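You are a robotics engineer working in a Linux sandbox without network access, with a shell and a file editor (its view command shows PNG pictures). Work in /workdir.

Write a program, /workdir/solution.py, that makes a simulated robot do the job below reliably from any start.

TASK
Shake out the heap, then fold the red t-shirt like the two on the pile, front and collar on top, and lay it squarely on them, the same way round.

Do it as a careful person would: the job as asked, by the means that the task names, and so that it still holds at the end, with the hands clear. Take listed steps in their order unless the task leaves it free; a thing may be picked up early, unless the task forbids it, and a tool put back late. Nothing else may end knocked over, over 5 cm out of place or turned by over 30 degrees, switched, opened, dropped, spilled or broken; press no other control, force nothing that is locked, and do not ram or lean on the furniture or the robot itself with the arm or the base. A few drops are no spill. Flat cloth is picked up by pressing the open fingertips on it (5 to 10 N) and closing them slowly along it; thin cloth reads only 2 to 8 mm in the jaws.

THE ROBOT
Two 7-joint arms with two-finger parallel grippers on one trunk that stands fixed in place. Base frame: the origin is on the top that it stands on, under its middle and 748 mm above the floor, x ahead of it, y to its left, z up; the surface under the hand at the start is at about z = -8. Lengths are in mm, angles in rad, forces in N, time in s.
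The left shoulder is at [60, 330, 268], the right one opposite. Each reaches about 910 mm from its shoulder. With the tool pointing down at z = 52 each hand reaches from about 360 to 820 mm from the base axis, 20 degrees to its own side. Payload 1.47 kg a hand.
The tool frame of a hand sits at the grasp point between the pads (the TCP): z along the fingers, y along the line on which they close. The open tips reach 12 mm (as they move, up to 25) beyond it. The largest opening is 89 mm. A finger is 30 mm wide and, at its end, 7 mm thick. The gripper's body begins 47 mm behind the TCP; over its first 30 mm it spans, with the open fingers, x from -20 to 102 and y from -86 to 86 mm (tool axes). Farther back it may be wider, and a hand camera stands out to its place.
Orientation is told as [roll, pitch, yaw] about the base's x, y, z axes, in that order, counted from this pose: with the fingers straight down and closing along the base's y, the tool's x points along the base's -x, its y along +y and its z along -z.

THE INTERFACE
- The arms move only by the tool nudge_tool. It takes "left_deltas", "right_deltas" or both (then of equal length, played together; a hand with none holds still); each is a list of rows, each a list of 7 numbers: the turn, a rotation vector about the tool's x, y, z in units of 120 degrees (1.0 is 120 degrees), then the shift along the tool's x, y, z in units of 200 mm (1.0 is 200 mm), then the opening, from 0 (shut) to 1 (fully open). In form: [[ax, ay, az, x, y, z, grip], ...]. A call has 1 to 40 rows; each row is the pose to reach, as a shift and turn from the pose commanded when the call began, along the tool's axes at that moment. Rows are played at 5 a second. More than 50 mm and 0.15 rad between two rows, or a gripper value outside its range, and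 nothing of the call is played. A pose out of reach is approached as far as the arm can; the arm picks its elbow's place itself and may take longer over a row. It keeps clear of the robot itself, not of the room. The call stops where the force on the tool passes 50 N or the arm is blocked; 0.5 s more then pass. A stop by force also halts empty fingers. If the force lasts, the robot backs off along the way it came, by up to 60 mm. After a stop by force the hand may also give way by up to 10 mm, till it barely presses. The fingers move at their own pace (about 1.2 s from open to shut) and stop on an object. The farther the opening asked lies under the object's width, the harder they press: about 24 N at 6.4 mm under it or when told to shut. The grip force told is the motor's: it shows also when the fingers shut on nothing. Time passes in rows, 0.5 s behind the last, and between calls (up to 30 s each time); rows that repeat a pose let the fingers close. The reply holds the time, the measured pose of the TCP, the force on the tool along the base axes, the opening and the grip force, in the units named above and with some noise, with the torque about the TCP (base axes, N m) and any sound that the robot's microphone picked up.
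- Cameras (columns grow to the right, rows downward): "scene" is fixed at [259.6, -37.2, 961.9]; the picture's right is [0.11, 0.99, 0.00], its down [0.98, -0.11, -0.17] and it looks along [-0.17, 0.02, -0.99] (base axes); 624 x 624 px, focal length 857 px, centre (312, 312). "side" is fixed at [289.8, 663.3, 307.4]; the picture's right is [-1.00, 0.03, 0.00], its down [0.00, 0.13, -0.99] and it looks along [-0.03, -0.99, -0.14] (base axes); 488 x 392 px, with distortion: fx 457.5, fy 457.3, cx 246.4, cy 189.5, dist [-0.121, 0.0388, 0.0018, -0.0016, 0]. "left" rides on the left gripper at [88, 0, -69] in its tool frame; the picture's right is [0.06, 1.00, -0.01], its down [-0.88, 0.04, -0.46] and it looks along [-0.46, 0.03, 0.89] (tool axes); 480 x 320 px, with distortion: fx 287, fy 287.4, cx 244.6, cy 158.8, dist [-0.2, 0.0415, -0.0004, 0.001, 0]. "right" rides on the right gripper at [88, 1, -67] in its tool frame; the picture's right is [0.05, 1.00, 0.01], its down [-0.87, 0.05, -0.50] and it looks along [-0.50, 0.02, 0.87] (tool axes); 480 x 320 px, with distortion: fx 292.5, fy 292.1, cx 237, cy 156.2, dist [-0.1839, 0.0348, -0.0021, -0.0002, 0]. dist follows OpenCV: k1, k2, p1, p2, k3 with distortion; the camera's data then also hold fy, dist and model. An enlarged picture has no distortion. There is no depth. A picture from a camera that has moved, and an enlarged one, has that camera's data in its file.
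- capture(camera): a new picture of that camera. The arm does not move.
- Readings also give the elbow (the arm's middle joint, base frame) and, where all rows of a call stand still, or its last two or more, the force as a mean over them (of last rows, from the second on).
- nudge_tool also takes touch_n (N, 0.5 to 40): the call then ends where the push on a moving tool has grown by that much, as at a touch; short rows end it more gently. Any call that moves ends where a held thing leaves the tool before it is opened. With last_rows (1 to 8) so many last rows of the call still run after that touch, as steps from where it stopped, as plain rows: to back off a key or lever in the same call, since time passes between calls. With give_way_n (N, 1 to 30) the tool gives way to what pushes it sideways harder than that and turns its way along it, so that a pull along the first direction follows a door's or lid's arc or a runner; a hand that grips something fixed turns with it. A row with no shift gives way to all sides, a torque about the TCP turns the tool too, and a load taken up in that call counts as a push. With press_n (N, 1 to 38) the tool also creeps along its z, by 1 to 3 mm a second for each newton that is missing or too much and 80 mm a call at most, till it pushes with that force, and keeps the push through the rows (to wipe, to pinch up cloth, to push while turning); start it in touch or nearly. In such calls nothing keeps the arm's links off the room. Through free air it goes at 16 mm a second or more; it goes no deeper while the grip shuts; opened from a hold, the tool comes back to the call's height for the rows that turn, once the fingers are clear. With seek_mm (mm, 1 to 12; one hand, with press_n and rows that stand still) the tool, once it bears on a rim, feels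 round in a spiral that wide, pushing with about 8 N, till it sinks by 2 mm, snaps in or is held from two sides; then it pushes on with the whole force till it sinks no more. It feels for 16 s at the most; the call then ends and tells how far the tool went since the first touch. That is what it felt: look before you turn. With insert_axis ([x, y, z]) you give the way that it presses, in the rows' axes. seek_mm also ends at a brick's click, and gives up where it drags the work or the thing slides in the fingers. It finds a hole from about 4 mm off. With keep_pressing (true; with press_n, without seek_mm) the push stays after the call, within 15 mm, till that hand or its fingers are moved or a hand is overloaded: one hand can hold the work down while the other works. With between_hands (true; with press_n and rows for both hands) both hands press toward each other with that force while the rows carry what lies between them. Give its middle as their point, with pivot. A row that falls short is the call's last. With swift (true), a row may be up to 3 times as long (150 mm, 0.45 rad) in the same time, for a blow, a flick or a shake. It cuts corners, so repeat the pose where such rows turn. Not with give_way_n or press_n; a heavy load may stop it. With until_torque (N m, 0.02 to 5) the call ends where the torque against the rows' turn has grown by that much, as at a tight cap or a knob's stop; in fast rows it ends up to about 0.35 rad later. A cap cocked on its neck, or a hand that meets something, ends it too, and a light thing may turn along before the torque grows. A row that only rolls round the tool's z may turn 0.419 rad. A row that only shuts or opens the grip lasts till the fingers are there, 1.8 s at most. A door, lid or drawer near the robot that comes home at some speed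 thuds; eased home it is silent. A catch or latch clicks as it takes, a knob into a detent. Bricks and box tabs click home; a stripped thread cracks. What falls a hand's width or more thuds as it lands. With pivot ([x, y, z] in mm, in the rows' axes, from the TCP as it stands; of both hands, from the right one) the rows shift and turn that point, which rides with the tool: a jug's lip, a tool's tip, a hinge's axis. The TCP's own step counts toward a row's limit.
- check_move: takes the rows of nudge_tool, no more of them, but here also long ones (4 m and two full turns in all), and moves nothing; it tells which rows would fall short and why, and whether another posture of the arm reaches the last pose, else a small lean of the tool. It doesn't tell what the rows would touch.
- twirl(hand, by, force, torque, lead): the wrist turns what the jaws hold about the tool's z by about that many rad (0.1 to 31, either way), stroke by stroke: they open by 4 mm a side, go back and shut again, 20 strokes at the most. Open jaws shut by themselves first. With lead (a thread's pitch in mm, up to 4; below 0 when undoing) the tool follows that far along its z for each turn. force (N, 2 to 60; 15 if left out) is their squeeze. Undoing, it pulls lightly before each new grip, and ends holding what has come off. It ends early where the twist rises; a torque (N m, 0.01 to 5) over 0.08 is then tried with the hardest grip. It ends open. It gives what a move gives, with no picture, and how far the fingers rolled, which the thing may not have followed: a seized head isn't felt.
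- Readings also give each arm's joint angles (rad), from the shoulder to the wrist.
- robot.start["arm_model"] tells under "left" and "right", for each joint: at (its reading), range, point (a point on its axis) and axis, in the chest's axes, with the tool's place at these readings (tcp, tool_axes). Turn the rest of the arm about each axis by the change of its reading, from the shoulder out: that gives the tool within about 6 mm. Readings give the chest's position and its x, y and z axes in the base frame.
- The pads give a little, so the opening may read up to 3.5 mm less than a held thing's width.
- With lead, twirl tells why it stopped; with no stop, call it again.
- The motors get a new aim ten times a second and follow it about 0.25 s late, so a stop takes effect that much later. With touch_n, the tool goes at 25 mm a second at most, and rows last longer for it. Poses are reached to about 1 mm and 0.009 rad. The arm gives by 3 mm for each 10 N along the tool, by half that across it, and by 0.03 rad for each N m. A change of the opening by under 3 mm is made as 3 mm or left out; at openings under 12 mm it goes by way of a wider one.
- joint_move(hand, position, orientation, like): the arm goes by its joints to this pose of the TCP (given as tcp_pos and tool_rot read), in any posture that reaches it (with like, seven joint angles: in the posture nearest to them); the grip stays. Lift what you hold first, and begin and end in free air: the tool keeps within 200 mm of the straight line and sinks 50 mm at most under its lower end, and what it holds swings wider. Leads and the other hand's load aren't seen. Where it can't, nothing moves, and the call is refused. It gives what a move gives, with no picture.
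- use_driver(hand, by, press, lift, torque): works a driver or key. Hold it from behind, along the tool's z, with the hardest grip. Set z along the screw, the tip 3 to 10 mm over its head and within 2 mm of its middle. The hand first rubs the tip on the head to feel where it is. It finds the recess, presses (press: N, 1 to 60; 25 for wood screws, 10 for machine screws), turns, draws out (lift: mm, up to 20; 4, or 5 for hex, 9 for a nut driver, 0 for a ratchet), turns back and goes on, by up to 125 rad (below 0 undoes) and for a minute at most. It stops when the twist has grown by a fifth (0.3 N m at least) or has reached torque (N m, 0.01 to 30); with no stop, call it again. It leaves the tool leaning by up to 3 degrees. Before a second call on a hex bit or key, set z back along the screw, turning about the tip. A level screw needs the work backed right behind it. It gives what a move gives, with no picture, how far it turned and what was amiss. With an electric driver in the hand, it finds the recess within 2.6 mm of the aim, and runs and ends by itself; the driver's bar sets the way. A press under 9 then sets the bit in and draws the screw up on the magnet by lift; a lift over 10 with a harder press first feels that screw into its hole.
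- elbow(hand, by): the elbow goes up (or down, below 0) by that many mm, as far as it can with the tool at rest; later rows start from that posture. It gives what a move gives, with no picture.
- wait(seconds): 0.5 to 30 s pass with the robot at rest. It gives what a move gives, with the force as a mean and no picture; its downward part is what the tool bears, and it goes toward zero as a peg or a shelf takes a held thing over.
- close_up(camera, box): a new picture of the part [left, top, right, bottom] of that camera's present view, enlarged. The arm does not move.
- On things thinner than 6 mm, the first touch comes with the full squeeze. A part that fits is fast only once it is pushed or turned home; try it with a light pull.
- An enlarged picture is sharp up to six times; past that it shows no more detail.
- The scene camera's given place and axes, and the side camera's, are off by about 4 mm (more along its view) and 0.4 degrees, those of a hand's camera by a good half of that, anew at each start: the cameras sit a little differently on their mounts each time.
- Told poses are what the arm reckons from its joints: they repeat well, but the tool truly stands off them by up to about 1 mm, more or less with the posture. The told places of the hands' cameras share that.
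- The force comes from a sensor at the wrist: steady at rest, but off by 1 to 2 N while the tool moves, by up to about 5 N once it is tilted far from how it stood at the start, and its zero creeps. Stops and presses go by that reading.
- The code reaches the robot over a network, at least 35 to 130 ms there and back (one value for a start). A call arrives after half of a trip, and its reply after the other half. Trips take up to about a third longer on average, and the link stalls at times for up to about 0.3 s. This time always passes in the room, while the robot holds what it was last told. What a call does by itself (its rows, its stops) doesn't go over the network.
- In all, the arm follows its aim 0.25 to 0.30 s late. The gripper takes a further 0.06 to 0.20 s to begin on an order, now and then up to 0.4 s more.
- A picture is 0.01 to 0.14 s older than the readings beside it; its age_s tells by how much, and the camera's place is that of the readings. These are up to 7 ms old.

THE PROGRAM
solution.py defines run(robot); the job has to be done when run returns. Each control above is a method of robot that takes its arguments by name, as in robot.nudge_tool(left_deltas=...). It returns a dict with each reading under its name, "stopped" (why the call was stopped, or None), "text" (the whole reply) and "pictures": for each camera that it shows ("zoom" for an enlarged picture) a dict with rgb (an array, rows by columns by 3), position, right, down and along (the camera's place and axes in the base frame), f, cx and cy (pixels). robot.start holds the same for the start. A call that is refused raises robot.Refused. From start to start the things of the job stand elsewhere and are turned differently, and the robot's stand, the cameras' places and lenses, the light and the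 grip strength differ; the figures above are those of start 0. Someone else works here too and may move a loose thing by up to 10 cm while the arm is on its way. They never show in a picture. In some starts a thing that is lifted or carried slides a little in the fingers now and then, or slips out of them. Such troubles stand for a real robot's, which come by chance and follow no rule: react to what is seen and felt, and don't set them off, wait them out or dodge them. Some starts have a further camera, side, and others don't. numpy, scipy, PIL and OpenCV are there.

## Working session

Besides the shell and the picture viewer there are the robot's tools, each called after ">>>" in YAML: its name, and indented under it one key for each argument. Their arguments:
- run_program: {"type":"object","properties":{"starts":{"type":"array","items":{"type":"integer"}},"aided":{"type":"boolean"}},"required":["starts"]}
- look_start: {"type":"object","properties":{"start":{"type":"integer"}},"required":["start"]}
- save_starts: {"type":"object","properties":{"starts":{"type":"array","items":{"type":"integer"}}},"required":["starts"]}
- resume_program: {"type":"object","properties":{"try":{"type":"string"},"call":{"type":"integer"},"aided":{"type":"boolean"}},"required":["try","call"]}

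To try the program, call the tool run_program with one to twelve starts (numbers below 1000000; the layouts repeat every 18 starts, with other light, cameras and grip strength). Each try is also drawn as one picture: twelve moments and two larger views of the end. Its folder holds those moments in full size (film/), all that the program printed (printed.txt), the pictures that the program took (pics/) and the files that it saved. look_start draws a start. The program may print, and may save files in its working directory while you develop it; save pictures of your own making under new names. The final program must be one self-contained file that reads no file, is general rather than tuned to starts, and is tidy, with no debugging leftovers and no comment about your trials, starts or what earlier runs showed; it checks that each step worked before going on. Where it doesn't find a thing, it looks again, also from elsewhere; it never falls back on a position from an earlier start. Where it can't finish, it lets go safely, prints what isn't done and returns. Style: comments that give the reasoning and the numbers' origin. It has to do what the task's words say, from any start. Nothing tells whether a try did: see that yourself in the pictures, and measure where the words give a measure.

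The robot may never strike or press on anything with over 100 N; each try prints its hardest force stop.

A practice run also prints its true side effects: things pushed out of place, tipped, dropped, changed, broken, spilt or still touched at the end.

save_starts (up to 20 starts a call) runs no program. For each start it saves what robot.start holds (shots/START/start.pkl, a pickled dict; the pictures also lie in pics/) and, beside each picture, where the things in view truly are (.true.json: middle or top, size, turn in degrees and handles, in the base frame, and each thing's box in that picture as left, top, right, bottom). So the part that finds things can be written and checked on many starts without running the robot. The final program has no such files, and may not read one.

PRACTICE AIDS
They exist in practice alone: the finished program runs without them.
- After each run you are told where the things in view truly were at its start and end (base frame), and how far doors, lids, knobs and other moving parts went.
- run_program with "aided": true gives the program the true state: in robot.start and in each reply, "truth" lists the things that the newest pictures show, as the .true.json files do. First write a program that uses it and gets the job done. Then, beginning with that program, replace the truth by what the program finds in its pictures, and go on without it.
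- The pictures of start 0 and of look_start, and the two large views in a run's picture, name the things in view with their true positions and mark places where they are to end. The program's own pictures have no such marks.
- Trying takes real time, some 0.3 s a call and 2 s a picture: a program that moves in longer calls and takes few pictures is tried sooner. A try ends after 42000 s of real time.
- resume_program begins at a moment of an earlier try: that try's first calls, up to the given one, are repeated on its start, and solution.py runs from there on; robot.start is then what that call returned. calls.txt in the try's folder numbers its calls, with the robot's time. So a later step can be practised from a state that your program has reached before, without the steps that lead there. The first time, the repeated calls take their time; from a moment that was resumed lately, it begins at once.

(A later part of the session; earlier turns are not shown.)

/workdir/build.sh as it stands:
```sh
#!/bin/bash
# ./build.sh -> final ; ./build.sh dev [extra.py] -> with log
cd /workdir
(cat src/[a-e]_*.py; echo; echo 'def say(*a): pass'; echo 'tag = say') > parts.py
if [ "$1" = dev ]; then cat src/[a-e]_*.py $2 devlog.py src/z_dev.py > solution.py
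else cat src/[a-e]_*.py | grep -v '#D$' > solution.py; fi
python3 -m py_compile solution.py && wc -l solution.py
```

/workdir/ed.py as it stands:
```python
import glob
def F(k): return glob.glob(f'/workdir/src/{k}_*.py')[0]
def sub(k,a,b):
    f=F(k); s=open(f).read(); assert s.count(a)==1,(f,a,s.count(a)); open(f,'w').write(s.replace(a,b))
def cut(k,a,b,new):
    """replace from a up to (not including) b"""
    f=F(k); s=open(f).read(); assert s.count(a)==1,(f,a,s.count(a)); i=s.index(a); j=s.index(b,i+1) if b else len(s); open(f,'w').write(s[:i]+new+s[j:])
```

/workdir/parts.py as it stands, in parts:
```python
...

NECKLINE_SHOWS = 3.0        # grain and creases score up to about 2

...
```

```bash
cd /workdir && cat src/d_plan.py
```

```text
# ---------------------------------------------------------------- planning the handling
# Limp cloth stays flat only between two hands, so every step is a pair of Grips and a pair of
# tracks: pinch, carry, let go.

class Grip:
    """A pinch across an edge: one fingertip lands `gap` outside it, the other `bite` inside.
    The outer one does the travelling, so the cloth farther in stays where it is."""

    def __init__(self, edge, out, bite, gap):
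        self.out, self.jaw, self.opening = out, angle_of(out), bite + gap
        self.middle = edge + out * (gap - bite) / 2
        self.held = edge - out * (bite - 3)

    def press(self, z):
        return Station(self.middle, z, self.jaw, self.opening, pressing=True)


def edge_grip(outline, inside, out, bite, gap=8.0):
    """The Grip on the edge that lies along `out` from a place, be that edge ragged or aslant."""
    reach = outline.reach(inside + np.outer([-10, 0, 10], left_of(out)), out)
    spread = min(reach.max() - reach[1], 12)
    return Grip(inside + (reach[1] + spread) * out, out, bite + spread, gap)


def end_grips(body, overs, bite, gap=8.0):
    return [edge_grip(body.outline, body.at(60.0, over), -body.up, bite, gap) for over in overs]


def hem_grips(body):
    return end_grips(body, np.array([1, -1]) * (body.width / 2 - 17), 24)


def corner_pairs(outline, tried):
    """Pairs of Grips on the tips of a heap, most promising first. Tips that are sharp and far
    apart are likely to be the shirt's own corners; those just tried did not open it."""
    hull = cv2.convexHull(outline.edge.astype(np.float32))
    cloth = outline.grid.place(np.argwhere(outline.mask))
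    tips = []
    for tip in cv2.approxPolyDP(hull, 4, True)[:, 0].astype(float):
        near = cloth[norm(cloth - tip) < 35]
        bluntness = len(near) * outline.grid.cell ** 2 / (PI * 35 ** 2)     # 0.25 at a square corner
        again = any(norm(tip - place) < 70 for place in tried)
        tips.append((tip, Grip(tip, unit(tip - near.mean(0)), 42, 0), 200 * max(bluntness, 0.25) + 120 * again))
    pairs = sorted(itertools.combinations(tips, 2), key=lambda p: p[0][2] + p[1][2] - norm(p[0][0] - p[1][0]))
    return [[a[1], b[1]] for a, b in pairs if norm(a[0] - b[0]) > 150]


SINKING, LETTING_GO = -7, -3        # the Stations of a track at which these begin


def letting_go(xy, z, jaw, way, lean, opening=40.0, sweep=40.0):
    """The pinched edge stands up between the fingers. They open while moving on along `way`, so
    that the trailing one strokes it flat, and rise only when they are past it."""
    return [Station(xy, z, jaw, 0, lean * way), Station(xy + sweep * way, z + 2, jaw, opening, lean * way),
            Station(xy + 1.25 * sweep * way, z + 55, jaw, opening, lean * way)]


def turning(places, heights, jaw, turn):
    """Stations on which two held points, given at its start and end, make a level turn as one."""
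    start, end = np.array(places)
    half = (start[0] - start[1]) / 2
    shares = np.linspace(0, 1, 2 + int(max(abs(turn) / 0.7, norm(end - start).max() / 220)))
    return [[Station((1 - k) * start.mean(0) + k * end.mean(0) + side * norm(half) * heading(angle_of(half) + k * turn),
                     np.interp(k, [0, 1], heights), jaw[index] + k * turn) for k in shares]
            for index, side in enumerate((1, -1))]


def fold_tracks(grips, targets, way, z, thickness, sweep=40.0):
    """Turn an edge over. The arc is 3/4 as high as a half circle, which leaves the flap slack,
    so that it does not drag the rest; the hands tip over with it."""
    tracks = []
    for grip, target in zip(grips, targets):
        travel, jaw = target - grip.held, grip.jaw + wrap(angle_of(-way) - grip.jaw)
        arc = [Station(grip.held + travel * (1 - np.cos(a)) / 2, z + thickness * a / PI + 0.375 * norm(travel) * np.sin(a),
                       np.interp(a, [0, 0.6 * PI], [grip.jaw, jaw]), lean=0.5 * way * a / PI)
               for a in np.linspace(0, PI, 6)[1:-1]]
        tracks.append([grip.press(z), *arc, *letting_go(target, z + thickness, jaw, way, 0.5, sweep=sweep)])
    return tracks


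# The flaps open by some 7 mm each while the packet hangs. So the strip is folded that much
# narrower than the pile, and its hem end, which will lie underneath, a little more so.
NARROWER, TAPER = 8, 5


def side_folds(body, side, line, room):
    """Ways to fold one side in, sleeve and all, about the line that lies `line` off the middle.
    The turn of the cloth takes up 6 mm of the flap, but bulges 4 mm beyond the crease. A hand
    that takes the hem's corner aslant can lean another way, and so reach farther."""
    out = side * body.across
    shoulder = np.clip(body.top(side * (body.width / 2 + 19)) - 14, 0.76 * body.length, 0.86 * body.length)
    ways = []
    for slant in heading(np.array([0, 0.7, 1.3])):
        grips = [edge_grip(body.outline, body.at(shoulder), out, 32),
                 edge_grip(body.outline, body.corners[side] + 20 * (body.up - out), slant @ [out, -body.up], 24 / slant.max())]
        targets = [g.held - out * (2 * (dot(g.held - body.hem, out) - line + more) + 2) for g, more in zip(grips, (0, TAPER))]
        ways.append((50 * slant[1] ** 2, (grips, fold_tracks(grips, targets, -out, room.level, 8))))
    return ways


def hem_folds(body, room):
    """Ways to fold the strip in half, hem to collar. The turn of this pack takes up 10 mm."""
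    grips = end_grips(body, np.array([1, -1]) * (body.width / 2 - PAR['hem_in']), 28)
    targets = [g.held + body.up * (body.length - 10 - 2 * dot(g.held - body.hem, body.up)) for g in grips]
    return [(40 - sweep, (grips, fold_tracks(grips, targets, body.up, room.level + 2, 18, sweep))) for sweep in (40, 22)]


def lay_tracks(grips, span, hang, tail, way, turn, room, doubt=0.0):
    """Lift the shirt clear by two Grips, draw them `span` apart, turn it and lay it down along
    `way`, its lowest part at `tail`. The hands sink as fast as they advance, so that the cloth
    is neither dragged nor slack. It is expected to `hang` so far, or up to `doubt` farther."""
    held = np.array([g.held for g in grips])
    half = np.outer([1, -1], heading(angle_of(held[0] - held[1]) + turn)) * span / 2
    start = tail - (25 + 0.4 * doubt) * way
    # Rise over the cloth, not over its edge, lest it be swept across the bench.
    inward = -np.mean([g.out for g in grips], 0) * hang / 2
    over = (held.mean(0) + inward + tail + way * hang / 2) / 2
    aloft = over + np.outer([1, -1], unit(held[0] - held[1])) * span / 2
    z = room.level
    top = room.pile_top + hang + doubt + 25
    tracks = turning([aloft, start + half], [top, top - 25], [g.jaw for g in grips], turn)
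    for grip, track, off in zip(grips, tracks, half):
        jaw = grip.jaw + turn
        track[:0] = [grip.press(z), Station(grip.held + 0.25 * inward, z + 0.3 * hang, grip.jaw),
                     Station(grip.held + over - held.mean(0), top, grip.jaw)]
        track += [Station(tail + off + 10 * way, z + hang, jaw), Station(tail + off + 45 * way, z + hang - 25, jaw),
                  Station(tail + off + (hang / 2 + 15) * way, z + hang / 2, jaw),
                  Station(tail + off + (hang - 15) * way, z + 24, jaw),
                  *letting_go(tail + off + (hang + 3) * way, z + 6, jaw, way, 0.0, sweep=36)]
    return tracks


def stacking_tracks(room, jaw, overs, cut, shift, sweep):
    """Lay the packet, which hangs from its fold with the collar down, on the pile from the
    collar's end. Where there is no room for that, the start is `cut` short or the whole is
    shifted. The fold comes to lie about 38 mm beyond the place where the fingers let go of it."""
    pile, z = room.pile, room.pile_top
    hang, end = pile.length - 6, 30 + shift
    path = [(hang - 22, hang + 32), (hang - 44, hang + 2), (hang - 88, hang - 30), (0.36 * hang, 0.5 * hang), (16, 32)]
    tracks = []
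    for over in overs:
        tracks.append([Station(pile.at(end + min(along, hang - 22 - cut * (1 + 0.15 * k)), over), z + up, jaw)
                       for k, (along, up) in enumerate(path)]
                      + letting_go(pile.at(end, over), z + 12, jaw, -pile.up, 0.5, 44, sweep))
    return tracks


def best_cost(tracks, room, begun=None):
    return next(plan_tracks(tracks, room, begun))[0]


def cheapest(options, *costs, usual=0.0):
    """Of (handicap, option) pairs, the (total, option) with the least handicap plus costs. Costs
    are worked out one by one, always for the option that leads. With each that is still unknown
    taken to be `usual`, a good option is followed up before all others have been begun."""
    queue = sorted((handicap + usual * len(costs), k, 0) for k, (handicap, _) in enumerate(options))
    while queue[0][2] < len(costs):
        total, k, done = queue[0]
        heapq.heapreplace(queue, (total - usual + costs[done](options[k][1]), k, done + 1))
    return queue[0][0], options[queue[0][1]][1]


def easiest(ways, room, stations=None):
    """The (cost, (grips, tracks)) of the best way to do a step, judged by its first `stations`."""
    return cheapest(ways, lambda way: best_cost([track[:stations] for track in way[1]], room))


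def plan_stacking(room):
    """The least compromise with which both arms can lay a packet on the pile."""
    wide = room.pile.width / 2 - PAR['carry_in']
    options = [((a + b) / 3 + excess(cut, 7) + abs(shift) + (46 - sweep) / 3, ((wide - a, b - wide), cut, shift, sweep))
               for a, b, cut, shift, sweep in itertools.product((0, 18), (0, 18), (0, 14, 28), (0, 8, -8), (46, 34, 22))]
    return cheapest(options, lambda option: best_cost(stacking_tracks(room, angle_of(room.pile.up), *option), room))


def carries(packet, stacking, room):
    """Lift the face-down packet by its fold and lay it down the other way, which turns it over."""
    overs = np.array(stacking[0]) - (PAR['taut'], -PAR['taut'])     # so that the fold is drawn taut
    grips = end_grips(packet, -overs, 30, 12)
    held, jaw = np.array([g.held for g in grips]), grips[0].jaw
    turn = wrap(angle_of(room.pile.up) - jaw)
    ends = stacking_tracks(room, jaw + turn, *stacking)
    start, z = [track[0].pose[:2] for track in ends], ends[0][0].pose[2]
    hang = packet.length - 5
    middles = turning([held + 0.55 * hang * packet.up, start], [z, z], [jaw, jaw], turn)
    tracks = [[g.press(room.level + 5), Station(g.held + 0.12 * hang * packet.up, room.level + 0.3 * hang, jaw),
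               *middle[:-1], *end] for g, middle, end in zip(grips, middles, ends)]
    return [(0, (grips, tracks))]


# Half a flat t-shirt with drooping sleeves, in its lengths and half widths.
SHIRT_SHAPE = np.array([[0, 0.3], [0, 1], [0.2, 1], [0.4, 1], [0.62, 1], [0.68, 1.33], [0.8, 1.2], [0.9, 0.88],
                        [0.95, 0.56], [1, 0.3], [1, 0]])
OBLONG = np.array([[0, 1], [1, 1]])


def figure(shape, hem, up, width, length):
    both = np.vstack([shape, shape[::-1] * [1, -1]]) * [length, width / 2]
    return np.asarray(hem)[..., None, :] + both @ np.array([up, left_of(up)])


def folding_costs(width, length, stacking, room, stations=None):
    """For each step of folding and stacking, a function that tells what it costs the arms if
    the shirt lies at a place (hem, up)."""
    def sketch(hem, up, shape, wide, long):
        end = hem + (length - long) * up
        grid = Grid(hem + up * length / 2, 250, 3.0, up)
        cells = (figure(shape, end, up, wide, long) - grid.origin) @ grid.axes.T / grid.cell
        mask = cv2.fillPoly(np.zeros(grid.shape, np.uint8), [cells[:, ::-1].round().astype(np.int32)], 1)
        return Body(Outline(grid, mask > 0), end, up, wide)

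    narrow = room.pile.width - NARROWER
    steps = (lambda place: hem_folds(sketch(*place, OBLONG, narrow, length), room),
             lambda place: side_folds(sketch(*place, SHIRT_SHAPE, width, length), 1, narrow / 2, room),
             lambda place: side_folds(sketch(*place, SHIRT_SHAPE, width, length), -1, narrow / 2, room),
             lambda place: carries(sketch(*place, OBLONG, narrow, length / 2), stacking, room))
    return [lambda place, step=step: easiest(step(place), room, stations)[0] for step in steps]


def free_places(shape, width, length, room, handicap):
    """Ways (handicap, (hem, up)) to lay a figure on the bench. It should keep 25 mm from all
    else, for the fingertips; of places within 25 mm of each other only the best is kept."""
    middles = Grid((360, 0), (140, 340), 10.0).places().reshape(-1, 2)
    options = []
    for up in heading(np.radians(np.arange(0, 360, 10))):
        hems = middles - up * length / 2
        rim = figure(shape, hems, up, width, length)
        margins = room.margin(np.hstack([rim, (rim[:, ::2] + middles[:, None]) / 2]))
        costs = excess(30 - margins, 7).sum(1) + norm((middles - (360, 0)) / (70, 200)) ** 2 + handicap(up)
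        for _ in range(20):
            best = costs.argmin()
            options.append((costs[best], (hems[best], up)))
            costs[norm(hems - hems[best]) < 25] = np.inf
    return options


def opening_hang(span, width, length):
    """The wider a shirt is held, the less far it hangs: 2/3 of its length by its sleeves' ends."""
    return length * min(0.66 * 1.3 * width / span, 0.94)


def opening_tracks(grips, span, width, length, place, room):
    turn = wrap(angle_of(left_of(place[1])) - angle_of(grips[0].held - grips[1].held), PI)
    return lay_tracks(grips, span, opening_hang(span, width, length), *place, turn, room, doubt=30)


def plan_opening(grips, span, width, length, room, begun=None):
    """Where to lay a shirt that is held by two tips. These are mostly the sleeves' ends, so
    they should point against the pile's collar: the last lay turns the shirt over. Else it is
    laid the way the tips point, so that they do not fold back."""
    ahead = unit(left_of(grips[0].held - grips[1].held))
    ahead *= np.sign(dot(ahead, grips[0].out + grips[1].out))
    wide = max(span / width, 1.0) + 0.05
    shape = np.array([[0, 0.3], [0, 1], [0.35, 1], [0.7, 1.1], [1.05, wide], [1.05, 0.7], [1.05, 0.25]])
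    options = free_places(shape, width, opening_hang(span, width, length), room,
                          lambda up: 20 + 20 * dot(up, room.pile.up) + 20 * up[1] ** 2 + 25 * (dot(up, ahead) < 0))
    return cheapest(options, lambda place: best_cost(opening_tracks(grips, span, width, length, place, room), room, begun), usual=8)


def plan_spreading(grips, flip, width, length, stacking, room):
    """Where to lay a shirt that is held by its hem, so that it can be folded there. If the arms
    cannot turn it that far at once, it is turned as far as they can."""
    def tracks(hem, up):
        turn = wrap(angle_of(up if flip else -up) - grips[0].jaw)
        span = norm(grips[0].held - grips[1].held) + 10         # taut, so that the hem does not sag
        return lay_tracks(grips, span, length - 20, hem + (length + 5) * up, -up, turn, room)

    def laying(place):
        return best_cost(tracks(*place), room)

    places = free_places(SHIRT_SHAPE, width, length, room, lambda up: 8 + 8 * dot(up, room.pile.up) + 10 * up[1] ** 2)
    pinching, folding = (folding_costs(width, length, stacking, room, stations) for stations in (1, None))
    # A turn of more than 110 degrees would cross the arms.
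    near = [(handicap, (hem, up)) for handicap, (hem, up) in places if dot(up if flip else -up, grips[0].out) > -0.35]
    cost, place = cheapest(near, *pinching, laying, *folding, usual=10)
    if cost > UNSAFE:
        least, (_, goal) = cheapest(places, *pinching, *folding, usual=10)
        if least < cost - AWKWARD:
            cost, place = cheapest([(handicap + 100 * norm(up - goal), (hem, up)) for handicap, (hem, up) in near], laying, usual=8)
    return cost, place, tracks(*place)
```

```bash
cd /workdir && cat src/e_job.py src/z_dev.py; cat devlog.py
```

```text
# ---------------------------------------------------------------- looking

class Eyes:
    """Looks straight down with a hand's camera: seen so, the height of the cloth hardly shifts
    its outline, and these cameras are the best calibrated ones."""

    def __init__(self, robot, arms, room):
        self.robot, self.arms, self.room = robot, arms, room
        self.mounts = {}
        for hand in HANDS:
            picture, axes = self.capture(hand), tool_axes(arms.pose[hand])
            self.mounts[hand] = ((picture["position"] - np.array(robot.start[hand + "_tcp_pos"])) @ axes,
                                 picture["along"] @ axes)

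    def capture(self, hand):
        self.hand, self.picture = hand, self.robot.capture(camera=hand)["pictures"][hand]
        return self.picture

    def view_pose(self, hand, middle, height, yaw):
        """The fingers fill the picture's lower corners, so `middle` is put 0.09 rad above its centre."""
        eye, gaze = self.mounts[hand]
        pose = np.array([0, 0, 0, yaw, 0, 0, FULL_OPEN])
        slant = (tool_axes(pose) @ gaze)[:2]
        pose[4:6] = np.arcsin(norm(slant)) * unit(slant)
        axes = tool_axes(pose)
        pose[:3] = [*(middle + 0.09 * height * heading(yaw)), height] - axes @ eye - tcp_offset(pose, axes)
        return pose

    def look(self, middle, height):
        views = {}
        for hand in HANDS:
            way = middle - SHOULDER[hand][:2]
            options = list(itertools.product((0, 50, 100), angle_of(way) + np.arange(0.3, 6, 0.25)))
            poses = np.array([self.view_pose(hand, middle, height - lower, yaw) for lower, yaw in options])
            views[hand] = Choices(hand, poses, np.array(options)[:, 0] / 15 + norm(way) / 1000, self.room, spare=30)
        hand = min(HANDS, key=lambda h: views[h].cost[0])
        self.arms.open_wide()
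        self.arms.reach({hand: views[hand].poses[0], OTHER[hand]: PARKED[OTHER[hand]]})
        return self.capture(hand)

    def enlarge(self, places, z, margin):
        """A close-up, within the last picture, of these places and `margin` mm round them."""
        picture = self.picture
        pixels = project(picture, np.column_stack([places, np.full(len(places), z)]))
        size = np.array(picture["rgb"].shape[1::-1])
        need = np.ptp(pixels, axis=0) + 2 * margin * picture["f"] / (picture["position"][2] - z)
        half = size * min((need / size).max(), 0.95) / 2
        middle = np.clip((pixels.min(0) + pixels.max(0)) / 2, half, size - half)
        box = np.concatenate([middle - half, middle + half]).round().astype(int).tolist()
        return self.robot.close_up(camera=self.hand, box=box)["pictures"]["zoom"]

    def overviews(self):
        """Ever more pictures of the bench: first of its middle, then from either side."""
        self.arms.open_wide()
        self.arms.reach({h: self.view_pose(h, np.array([375, 210 * SIDE[h]]), 700, PI) for h in HANDS})
        pictures = [self.capture(hand) for hand in HANDS]
        yield pictures
        for place in ((280, 560), (280, -560), (300, 0)):
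            pictures.append(self.look(np.array(place, float), 620))
            yield pictures

    def red_in(self, picture, z, grid):
        rgb, seen = grid.view(picture, z)
        mask = red_cloth(rgb, seen & self.room.on_bench(grid.places()), grid.cell)
        # Even a tight heap covers more than a hand's span squared.
        return Outline(grid, mask) if mask is not None and mask.sum() * grid.cell ** 2 > 120 ** 2 else None

    def shirt_places(self, guess):
        if guess is not None:
            yield guess
        for pictures in self.overviews():
            found = [self.red_in(picture, self.room.level + 20, self.room.grid) for picture in pictures[-2:]]
            if any(found):
                yield max(filter(None, found), key=lambda outline: outline.area).middle

    def shirt(self, guess, z, height):
        """The red shirt's outline, taken to lie at height z."""
        for place in self.shirt_places(guess):
            for _ in range(3):
                rough = self.red_in(self.look(place, height), z, Grid(place, 480, 3.0))
                if rough is None:
                    break
                if norm(rough.middle - place) < 55:
                    return self.red_in(self.enlarge(rough.edge, z, 45), z, Grid(rough.middle, 350)) or rough
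                place = rough.middle
        raise Impossible("the red shirt is nowhere to be seen")

    def yellow_place(self, pictures):
        grid, found = self.room.grid, []
        for picture in pictures:
            rgb, seen = grid.view(picture, self.room.level + 30)
            found.append(yellowest(grid, rgb, seen & self.room.on_bench(grid.places())))
        lead, place = max(found, key=lambda item: item[0])
        return place if lead > 8 else None      # the grain of wood leads by a few grey levels

    def pile(self, place, top=None):
        """The pile's top shirt and its height, or None. The outline is that of the shirt's
        rounded sides, 8 mm under its top. Two folded shirts are about 35 mm high."""
        z = self.room.level + 35 if top is None else top
        for _ in range(2):
            self.look(place, 500)
            picture = self.enlarge([place], z, 185)
            pile = find_pile(picture, z - 8, place)
            if pile is None or norm(pile.outline.middle - place) < 40:
                break
            place = pile.outline.middle
        if pile is not None and top is None:
            hand = self.hand
            self.arms.move({hand: [shifted(self.arms.pose[hand], 140 * unit((330, 0) - place + (0, 150 * SIDE[hand])))]})
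            self.capture(hand)
            z = matching_height(picture, self.enlarge([place], z, 185), pile.outline.middle, z + np.arange(-20, 31))
            pile = find_pile(picture, z - 8, pile.outline.middle)
        return pile and (pile, z)


# ---------------------------------------------------------------- handling the cloth

class Missed(Setback):
    """Nothing was picked up, so the shirt lies much as it did."""


class Hands:
    """Carries out pairs of tracks."""

    def __init__(self, arms, eyes, room):
        self.arms, self.eyes, self.room = arms, eyes, room
        self.deeper = 0         # after a miss, the next pinch is set this much farther in

    def holding(self):
        """Pinched cloth reads 2 mm or more, empty jaws 0."""
        return [hand for hand in HANDS if self.arms.pose[hand][6] == 0 and self.arms.width(hand) > 0.9]

    def touch_bench(self, shirt_middle):
        """The bench's height, felt at a bare place. The robot stands within about 1 cm of it."""
        room, arms = self.room, self.arms
        places = Grid((390, 0), (120, 480), 20.0).places().reshape(-1, 2)
        clear = np.minimum(room.margin(places), norm(places - shirt_middle) - 200)
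        place = places[(np.minimum(clear, 90) - abs(norm(abs(places) - SHOULDER["left"][:2]) - 370) / 10).argmax()]
        hand = "left" if place[1] > 0 else "right"
        pose = np.array([*place, 20, PI + angle_of(place - SHOULDER[hand][:2]), 0, 0, 40])
        pose = Choices(hand, pose + np.outer(np.linspace(-2.4, 2.4, 9), np.eye(7)[3]), 0.0, room, spare=40).poses[0]
        arms.reach({hand: shifted(pose, up=130), OTHER[hand]: PARKED[OTHER[hand]]})
        arms.move({hand: [pose]})
        if arms.play({hand: [shifted(pose, up=-1.5 * k) for k in range(1, 36)]}, touch_n=3):
            raise Impossible("the bench's top was not felt")
        level = arms.pose[hand][2]
        arms.move({hand: [shifted(pose, up=130)]})
        return level

    def approach(self, tracks):
        """Bring the hands over their first Stations, in a way that lets them reach all others."""
        for cost, plan in itertools.islice(plan_tracks(tracks, self.room), 4):
            say('plan', round(cost), {h: p[[0, -3]].round(2).tolist() for h, p in plan.items()})  #D
            if cost < UNSAFE:
                first = {hand: poses[0] for hand, poses in plan.items()}
                self.arms.reach(stand_off(first, self.room, 140))
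                if self.arms.can(plan):
                    self.arms.move({hand: [shifted(pose, up=75)] for hand, pose in first.items()}, 25)
                    return plan
        raise Setback("the arms cannot do that where the shirt lies")

    def pinch(self, outline, grips, tracks):
        """Press the open fingertips on the cloth and close them along it. Gives the plan."""
        arms, plan = self.arms, self.approach(tracks)
        for hand in HANDS:
            moved = drift(self.eyes.capture(hand), plan[hand][0][2] + 6, outline, plan[hand][0][:2], 70, redness)
            say('drift', moved)  #D
            if norm(moved) > 25:
                raise Missed("the shirt has been moved")
        grips = {hand: min(grips, key=lambda g: norm(g.middle - plan[hand][0, :2])) for hand in HANDS}
        arms.move({hand: [shifted(plan[hand][0], -self.deeper * grip.out, up, grip.opening + 2 * self.deeper)
                          for up in (20, 4)] for hand, grip in grips.items()})
        rows = {hand: [shifted(pose, (grips[hand].held - grips[hand].middle) * k, opening=pose[6] * (1 - k))
                       for k in (0, 0, 0, 0, 0.25, 0.5, 0.75, 1, 1)] for hand, pose in arms.pose.items()}
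        if not arms.play(rows, press_n=9.5 if self.deeper else 7) or len(self.holding()) < 2:
            self.deeper = min(self.deeper + 4, 8)
            raise Missed("a pinch came up empty")
        self.deeper = 0
        return plan

    def follow(self, plan, first, last, stride):
        self.arms.move({hand: poses[first:last] for hand, poses in plan.items()}, stride)
        if len(self.holding()) < 2:
            raise Setback("the shirt slipped out of the fingers")

    def travel(self, plan, first, last, period):
        """Carry hanging cloth in a whole number of its swings (`period` rows), so that it ends still."""
        way = max(norm(np.diff(poses[first - 1:last, :3], axis=0)).sum() for poses in plan.values())
        self.follow(plan, first, last, max(way, 1) / (period * np.ceil(max(way, 1) / (36 * period))))

    def stretch(self, plan, most):
        """Draw the hands apart until the cloth is taut, then ease it. Gives their distance."""
        arms = self.arms
        apart, planned = (plan["left"][k, :2] - plan["right"][k, :2] for k in (2, 3))
        rows = {hand: [] for hand in HANDS}
        for span, (hand, poses) in itertools.product(np.linspace(norm(apart), most, 25)[1:], plan.items()):
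            share = np.clip((span - norm(apart)) / max(norm(planned) - norm(apart), (most - norm(apart)) / 2), 0, 1)
            pose = poses[2] + share * (poses[3] - poses[2]) * [0, 0, 0, 0, 1, 1, 0]
            rows[hand].append(shifted(pose, SIDE[hand] * unit(apart) * (span - norm(apart)) / 2))
        shapes = [arm_shape(hand, np.array(rows[hand]))[0] for hand in HANDS]
        clear = np.cumprod([arms.hazard(left[None], right[None]) < AWKWARD for left, right in zip(*shapes)]).sum()
        if clear:
            arms.play({hand: rows[hand][:clear] for hand in HANDS}, touch_n=4)
            arms.move({h: [shifted(arms.pose[h], -SIDE[h] * unit(apart) * 8)] for h in HANDS})
        return norm(arms.pose["left"][:2] - arms.pose["right"][:2])

    def shake(self):
        arms = self.arms
        arms.play({h: [shifted(arms.pose[h], up=up) for up in (-25, 30, -35, 30, -35, 0)] for h in HANDS}, swift=True)

    def release(self, plan):
        """The fingers take about 0.6 s to open, so the first three rows are short."""
        paths = {}
        for hand, (*_, down, swept, risen) in plan.items():
            way = unit(swept[:2] - down[:2])
            paths[hand] = [shifted(down, way * by, opening=share * swept[6]) for by, share in ((3, 0.6), (8, 1), (16, 1))]
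            paths[hand] += [swept, risen]
        self.arms.move(paths)
        self.withdraw()

    def withdraw(self):
        arms = self.arms
        up = np.clip(self.room.level + 170 - min(pose[2] for pose in arms.pose.values()), 0, 120)
        arms.move({hand: [pose] for hand, pose in stand_off(arms.pose, self.room, up).items()})

    def let_go(self, place):
        """After a setback: lower what is held over a free place, open the fingers and rise."""
        arms, held = self.arms, self.holding()
        lifted = [hand for hand in held if arms.pose[hand][2] > self.room.level + 30]
        with contextlib.suppress(Setback, arms.robot.Refused):
            if lifted:
                by = place - np.mean([arms.pose[hand][:2] for hand in HANDS], 0)
                down = self.room.level + 35 - min(pose[2] for pose in arms.pose.values())
                arms.move({h: [shifted(pose, by), shifted(pose, by, down)] for h, pose in arms.pose.items()}, 30)
        with contextlib.suppress(Setback, arms.robot.Refused):
            arms.move({h: [shifted(pose, up=up, opening=max(pose[6], 36)) for up in (2, 2, 60)]
                       for h, pose in arms.pose.items()})
            self.withdraw()


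# ---------------------------------------------------------------- the job

class Job:
    """The steps of the task. Each begins with a look, which also checks the step before it."""

    def __init__(self, robot):
        self.room = Room()
        self.arms = Arms(robot, self.room)
        self.eyes = Eyes(robot, self.arms, self.room)
        self.hands = Hands(self.arms, self.eyes, self.room)
        self.place = None           # where the shirt is thought to lie
        self.stacking = None        # how it is to go on the pile
        self.shaken = False

    def get_bearings(self):
        room, eyes = self.room, self.eyes
        for pictures in eyes.overviews():
            room.survey(pictures)
            heaps = [eyes.red_in(picture, 20, room.grid) for picture in pictures]
            place = eyes.yellow_place(pictures[-2:])
            pile = eyes.pile(place) if any(heaps) and place is not None else None
            if pile:
                break
        else:
            raise Impossible("the heap and the pile were not both found")
        room.set_pile(*pile)
        self.place = max(filter(None, heaps), key=lambda outline: outline.area).middle
        room.level = self.hands.touch_bench(self.place)
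        cost, self.stacking = plan_stacking(room)
        say('room', room.level, room.depth, 'pile', room.pile.outline.middle, np.degrees(angle_of(room.pile.up)), room.pile.width, room.pile.length, room.pile_top, 'stacking', cost, self.stacking)  #D
        # A t-shirt is folded to a little over half its width, and in half lengthwise.
        self.width, self.length = 1.8 * room.pile.width, 1.97 * room.pile.length

    def see(self, thickness=4, height=650):
        outline = self.eyes.shirt(self.place, self.room.level + thickness, height)
        self.place = outline.middle
        return outline

    def persist(self, step, *arguments):
        """A step whose pinch missed is begun anew."""
        for _ in range(4):
            try:
                return step(*arguments)
            except Missed as miss:
                print(f"Trying again: {miss}.")
                self.hands.let_go(self.place)
        raise Setback("the cloth could not be pinched")

    def shake_out(self, outline, tried):
        """Lift the heap by two tips, draw it taut, shake it and lay it out. Gives where the tips end."""
        room, hands = self.room, self.hands
        for grips in corner_pairs(outline, tried)[:8]:
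            cost, place = plan_opening(grips, 1.3 * self.width, self.width, self.length, room)
            if cost < AWKWARD:
                break
        apart = norm(grips[0].held - grips[1].held)
        say('opening', cost, place, apart)  #D
        plan = hands.pinch(outline, grips, opening_tracks(grips, 1.3 * self.width, self.width, self.length, place, room))
        hands.follow(plan, 1, 3, 45)
        span = hands.stretch(plan, max(1.6 * self.width, apart + 40))
        say('span', span)  #D
        hands.shake()
        self.shaken = True
        if abs(span / self.width - 1.3) > 0.12:
            place = plan_opening(grips, span, self.width, self.length, room, plan)[1]
        plan = next(plan_tracks(opening_tracks(grips, span, self.width, self.length, place, room), room, plan))[1]
        self.lay(plan)
        return [poses[LETTING_GO, :2] for poses in plan.values()]

    def lay(self, plan):
        self.hands.travel(plan, 4, SINKING, 5.45)       # a hanging shirt swings once in 1.1 s
        self.place = np.mean([poses[[SINKING, LETTING_GO], :2] for poses in plan.values()], (0, 1))
        self.hands.follow(plan, SINKING, LETTING_GO + 1, [27, 30, 40, 40, 14])
        self.hands.release(plan)

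    def lay_by_hem(self, body, flip):
        grips = hem_grips(body)
        cost, place, tracks = plan_spreading(grips, flip, self.width, self.length, self.stacking, self.room)
        say('spreading', flip, cost, place)  #D
        plan = self.hands.pinch(body.outline, grips, tracks)
        self.hands.follow(plan, 1, 3, 45)
        self.hands.shake()
        self.shaken = True
        self.lay(plan)

    def face_up(self, body, z):
        picture = self.eyes.enlarge([body.at(body.length - 35)], z, 95)
        score, off = neckline(picture, z, body)
        say('neckline', score, off)  #D
        return score > NECKLINE_SHOWS

    def spread(self):
        """Get the shirt to lie flat and face down, at a place where it can be folded."""
        room, tried, by_hem = self.room, [], 0
        for _ in range(14):
            tag('spread')  #D
            if _ > PAR['loops']: break  #D
            outline = self.see()
            body = find_body(outline, 0.82 * self.width, 1.2 * self.width)
            flat = body is not None and lies_flat(body)
            face_up = flat and self.face_up(body, room.level + 4)
            say('body', body and (body.hem, body.up, body.width, body.length, body.roughness, body.top(np.linspace(-.6, .6, 13) * body.width)), flat, face_up)  #D
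            if flat:
                self.width, self.length, by_hem = body.width, body.length, 0
                cost = max(step((body.hem, body.up)) for step in folding_costs(body.width, body.length, self.stacking, room))
                say('folding cost', cost)  #D
                if self.shaken and not face_up and cost < UNSAFE:
                    return body
            try:
                if body is not None and by_hem < 3:
                    self.lay_by_hem(body, face_up)
                    by_hem += 1
                else:
                    tried, by_hem = self.shake_out(outline, tried), 0
            except Setback as setback:
                print(f"Trying again: {setback}.")
                self.hands.let_go(self.place)
        raise Impossible("the shirt would not lie flat")

    def turn_over(self, outline, ways):
        plan = self.hands.pinch(outline, *easiest(ways, self.room)[1])
        self.hands.follow(plan, 1, LETTING_GO + 1, 32)
        self.hands.release(plan)

    def expect(self, up, width, length, thickness=4, height=650):
        """Look at the shirt, which should by now be an oblong of about that size."""
        outline = self.see(thickness, height)
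        body = folded_body(outline, up, 0.8 if width < 1.1 * self.room.pile.width else 0.5)
        say('expect', width, length, 'got', body.hem, body.up, body.width, body.length, body.roughness, overhang(body))  #D
        if abs(body.width - width) > 30 or abs(body.length - length) > 35 or body.roughness > 16:
            raise Setback("a fold did not lie as it should")
        return body

    def fold_side(self, up, side, width, narrower):
        tag('side')  #D
        body = self.expect(up, width, self.length)
        self.turn_over(body.outline, side_folds(body, side, narrower - body.width / 2, self.room))

    def fold_hem(self, up):
        tag('strip')  #D
        body = self.expect(up, self.room.pile.width, self.length, 7)
        self.turn_over(body.outline, hem_folds(body, self.room))
        self.place = body.at(0.75 * body.length)

    def fold(self, body):
        widths = np.linspace(body.width, self.room.pile.width - NARROWER, 3)
        self.persist(self.fold_side, body.up, 1, *widths[:2])
        self.persist(self.fold_side, body.up, -1, *widths[1:])
        self.persist(self.fold_hem, body.up)

    def stack(self, up):
        room, hands = self.room, self.hands
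        tag('pile')  #D
        pile = self.eyes.pile(room.pile.outline.middle, room.pile_top)
        if pile:
            room.set_pile(*pile)
        tag('packet')  #D
        packet = self.expect(up, room.pile.width, room.pile.length, 12, 500)
        plan = hands.pinch(packet.outline, *easiest(carries(packet, self.stacking, room), room)[1])
        hands.follow(plan, 1, 3, 40)
        hands.travel(plan, 3, SINKING, 3.9)       # the packet swings once in 0.8 s
        tag('hang')  #D
        for hand in HANDS:  #D
            say('pile drift', drift(self.eyes.capture(hand), room.pile_top - 8, room.pile.outline, room.pile.outline.middle, 170, yellowness))  #D
        hands.follow(plan, SINKING, LETTING_GO + 1, [20, 30, 36, 36, 14])
        hands.release(plan)
        self.place = room.pile.outline.middle

    def inspect(self):
        """What is amiss with the shirt on the pile, if anything."""
        pile, z = self.room.pile, self.room.pile_top + 10
        tag('final')  #D
        body = folded_body(self.see(z - self.room.level, 500), pile.up)
        ways = np.array([pile.up, -pile.up, pile.across, -pile.across]).T
        edges = (body.outline.edge @ ways).max(0) - (pile.outline.edge @ ways).max(0)
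        face_up = self.face_up(body, z)
        print('edges', edges.round(), 'size', round(body.width), round(body.length), 'turn', np.degrees(wrap(angle_of(body.up) - angle_of(pile.up))).round(), 'over', round(overhang(body)), 'rough', round(body.roughness, 1), face_up)  #D
        if abs(edges).max() > 25:
            return "its edges are not on the pile's"
        if overhang(body) > 15:
            return "a part of it sticks out"
        return None if face_up else "its collar does not show"

    def work(self):
        self.get_bearings()
        for _ in range(3):
            try:
                body = self.spread()
                self.fold(body)
                self.persist(self.stack, body.up)
                return self.inspect()
            except Setback as setback:
                print(f"Starting over: {setback}.")
                self.hands.let_go(self.place)
                tag('failed'); self.see(); break  #D
        raise Impossible("the shirt could not be folded")


def run(robot):
    job = Job(robot)
    try:
        fault = job.work()
        print(f"The shirt is on the pile, but {fault}." if fault else "The red shirt lies folded on the pile.")
    except (Impossible, Setback, robot.Refused) as reason:
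        job.hands.let_go(job.place)
        print(f"The red shirt is not folded and on the pile: {reason}.")


_run = run
def run(robot):
    global say, tag
    import traceback
    r = Logged(robot); say = r.say
    def tag(t): r.tag = t
    k = int(robot.start['left_tcp_pos'][2] * 10 + .5); PAR['carry_in'] = (20, 30)[k % 2]; print(PAR['carry_in'])
    try: _run(r)
    except Exception:
        s = traceback.format_exc(); say(s); print(s[-300:])
    say('END', time.time() - r.t0)
import time, pickle, sys
KEYS = [[317.5, 43.1, 369.3], [318.6, 35.2, 369.7], [530.5, 82.3, 351.5], [318.6, 32.6, 369.6], [388.0, 49.8, 293.1], [378.1, 100.6, 350.2], [383.2, 79.9, 311.7], [387.5, 56.4, 282.2], [383.7, 73.4, 337.6], [446.0, 124.6, 270.8], [317.5, 43.7, 369.5], [376.6, 109.9, 342.5]]
def variant(robot): return int(np.argmin(np.linalg.norm(np.array(KEYS) - robot.start['left_tcp_pos'], axis=1)))
class Logged:
    def __init__(s, robot):
        s.r = robot; s.start = robot.start; s.Refused = robot.Refused; s.t0 = time.time(); s.f = open('log.txt', 'w'); s.pics = []; s.tag = ''
        s.truth = {t['name']: t for t in robot.start.get('truth', [])}
        np.set_printoptions(precision=2, suppress=True, linewidth=200)
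    def say(s, *a): print(*a, file=s.f, flush=True)
    def __getattr__(s, name):
        def call(**kw):
            f = sys._getframe(1); who = []
            while f and f.f_code.co_name != 'run': who.append(f.f_code.co_name); f = f.f_back
            who = '<'.join(w for w in who if w not in ('play', 'move', '<genexpr>', '<lambda>'))[:40]
            try: l = getattr(s.r, name)(**kw)
            except s.Refused as e:
                s.say('REFUSED', name, who, e); raise
            s.truth.update({t['name']: t for t in l.get('truth', [])})
            if name == 'check_move': s.say('   check', who, l['text'][:260])
            elif l.get('pictures'):
                p = dict(next(iter(l['pictures'].values()))); p['tag'] = s.tag + '_' + kw['camera'] + ('Z' if name == 'close_up' else ''); p['truth'] = dict(s.truth); p['who'] = who
                t = s.truth.get('red t-shirt', {})
                s.say('   pic', len(s.pics), p['tag'], who, {k: t[k] for k in ('own_corners', 'neck', 'lies_open', 'top_z') if k in t})
                s.pics.append(p); pickle.dump(s.pics, open('pics.pkl', 'wb'))
            else:
                hs = [h for h in HANDS if h + '_deltas' in kw or kw.get('hand') == h]
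                s.say(f"[{time.time()-s.t0:.0f}s t={l['t']:.1f}] {who}", (l['stopped'] or '')[:100], *[f"| {h[0]} {np.round(l[h+'_tcp_pos']).astype(int)} F{l[h+'_force']} w{l[h+'_gripper_width']} el{np.round(l[h+'_elbow']).astype(int)} j7 {l[h+'_joint angles'][6]:.1f}" for h in hs], *[x[:200] for x in l['text'].split('\n') if 'short' in x])
            return l
        return call
```

```bash
cd /workdir && python3 - <<'E'
from ed import *
sub('b','NECKLINE_SHOWS = 3.0        # grain and creases score up to about 2','NECKLINE_SHOWS = 2.2        # grain and creases score up to 1.6, a neckline 3 or more')
E
./build.sh dev
```

```text
1608 solution.py
```

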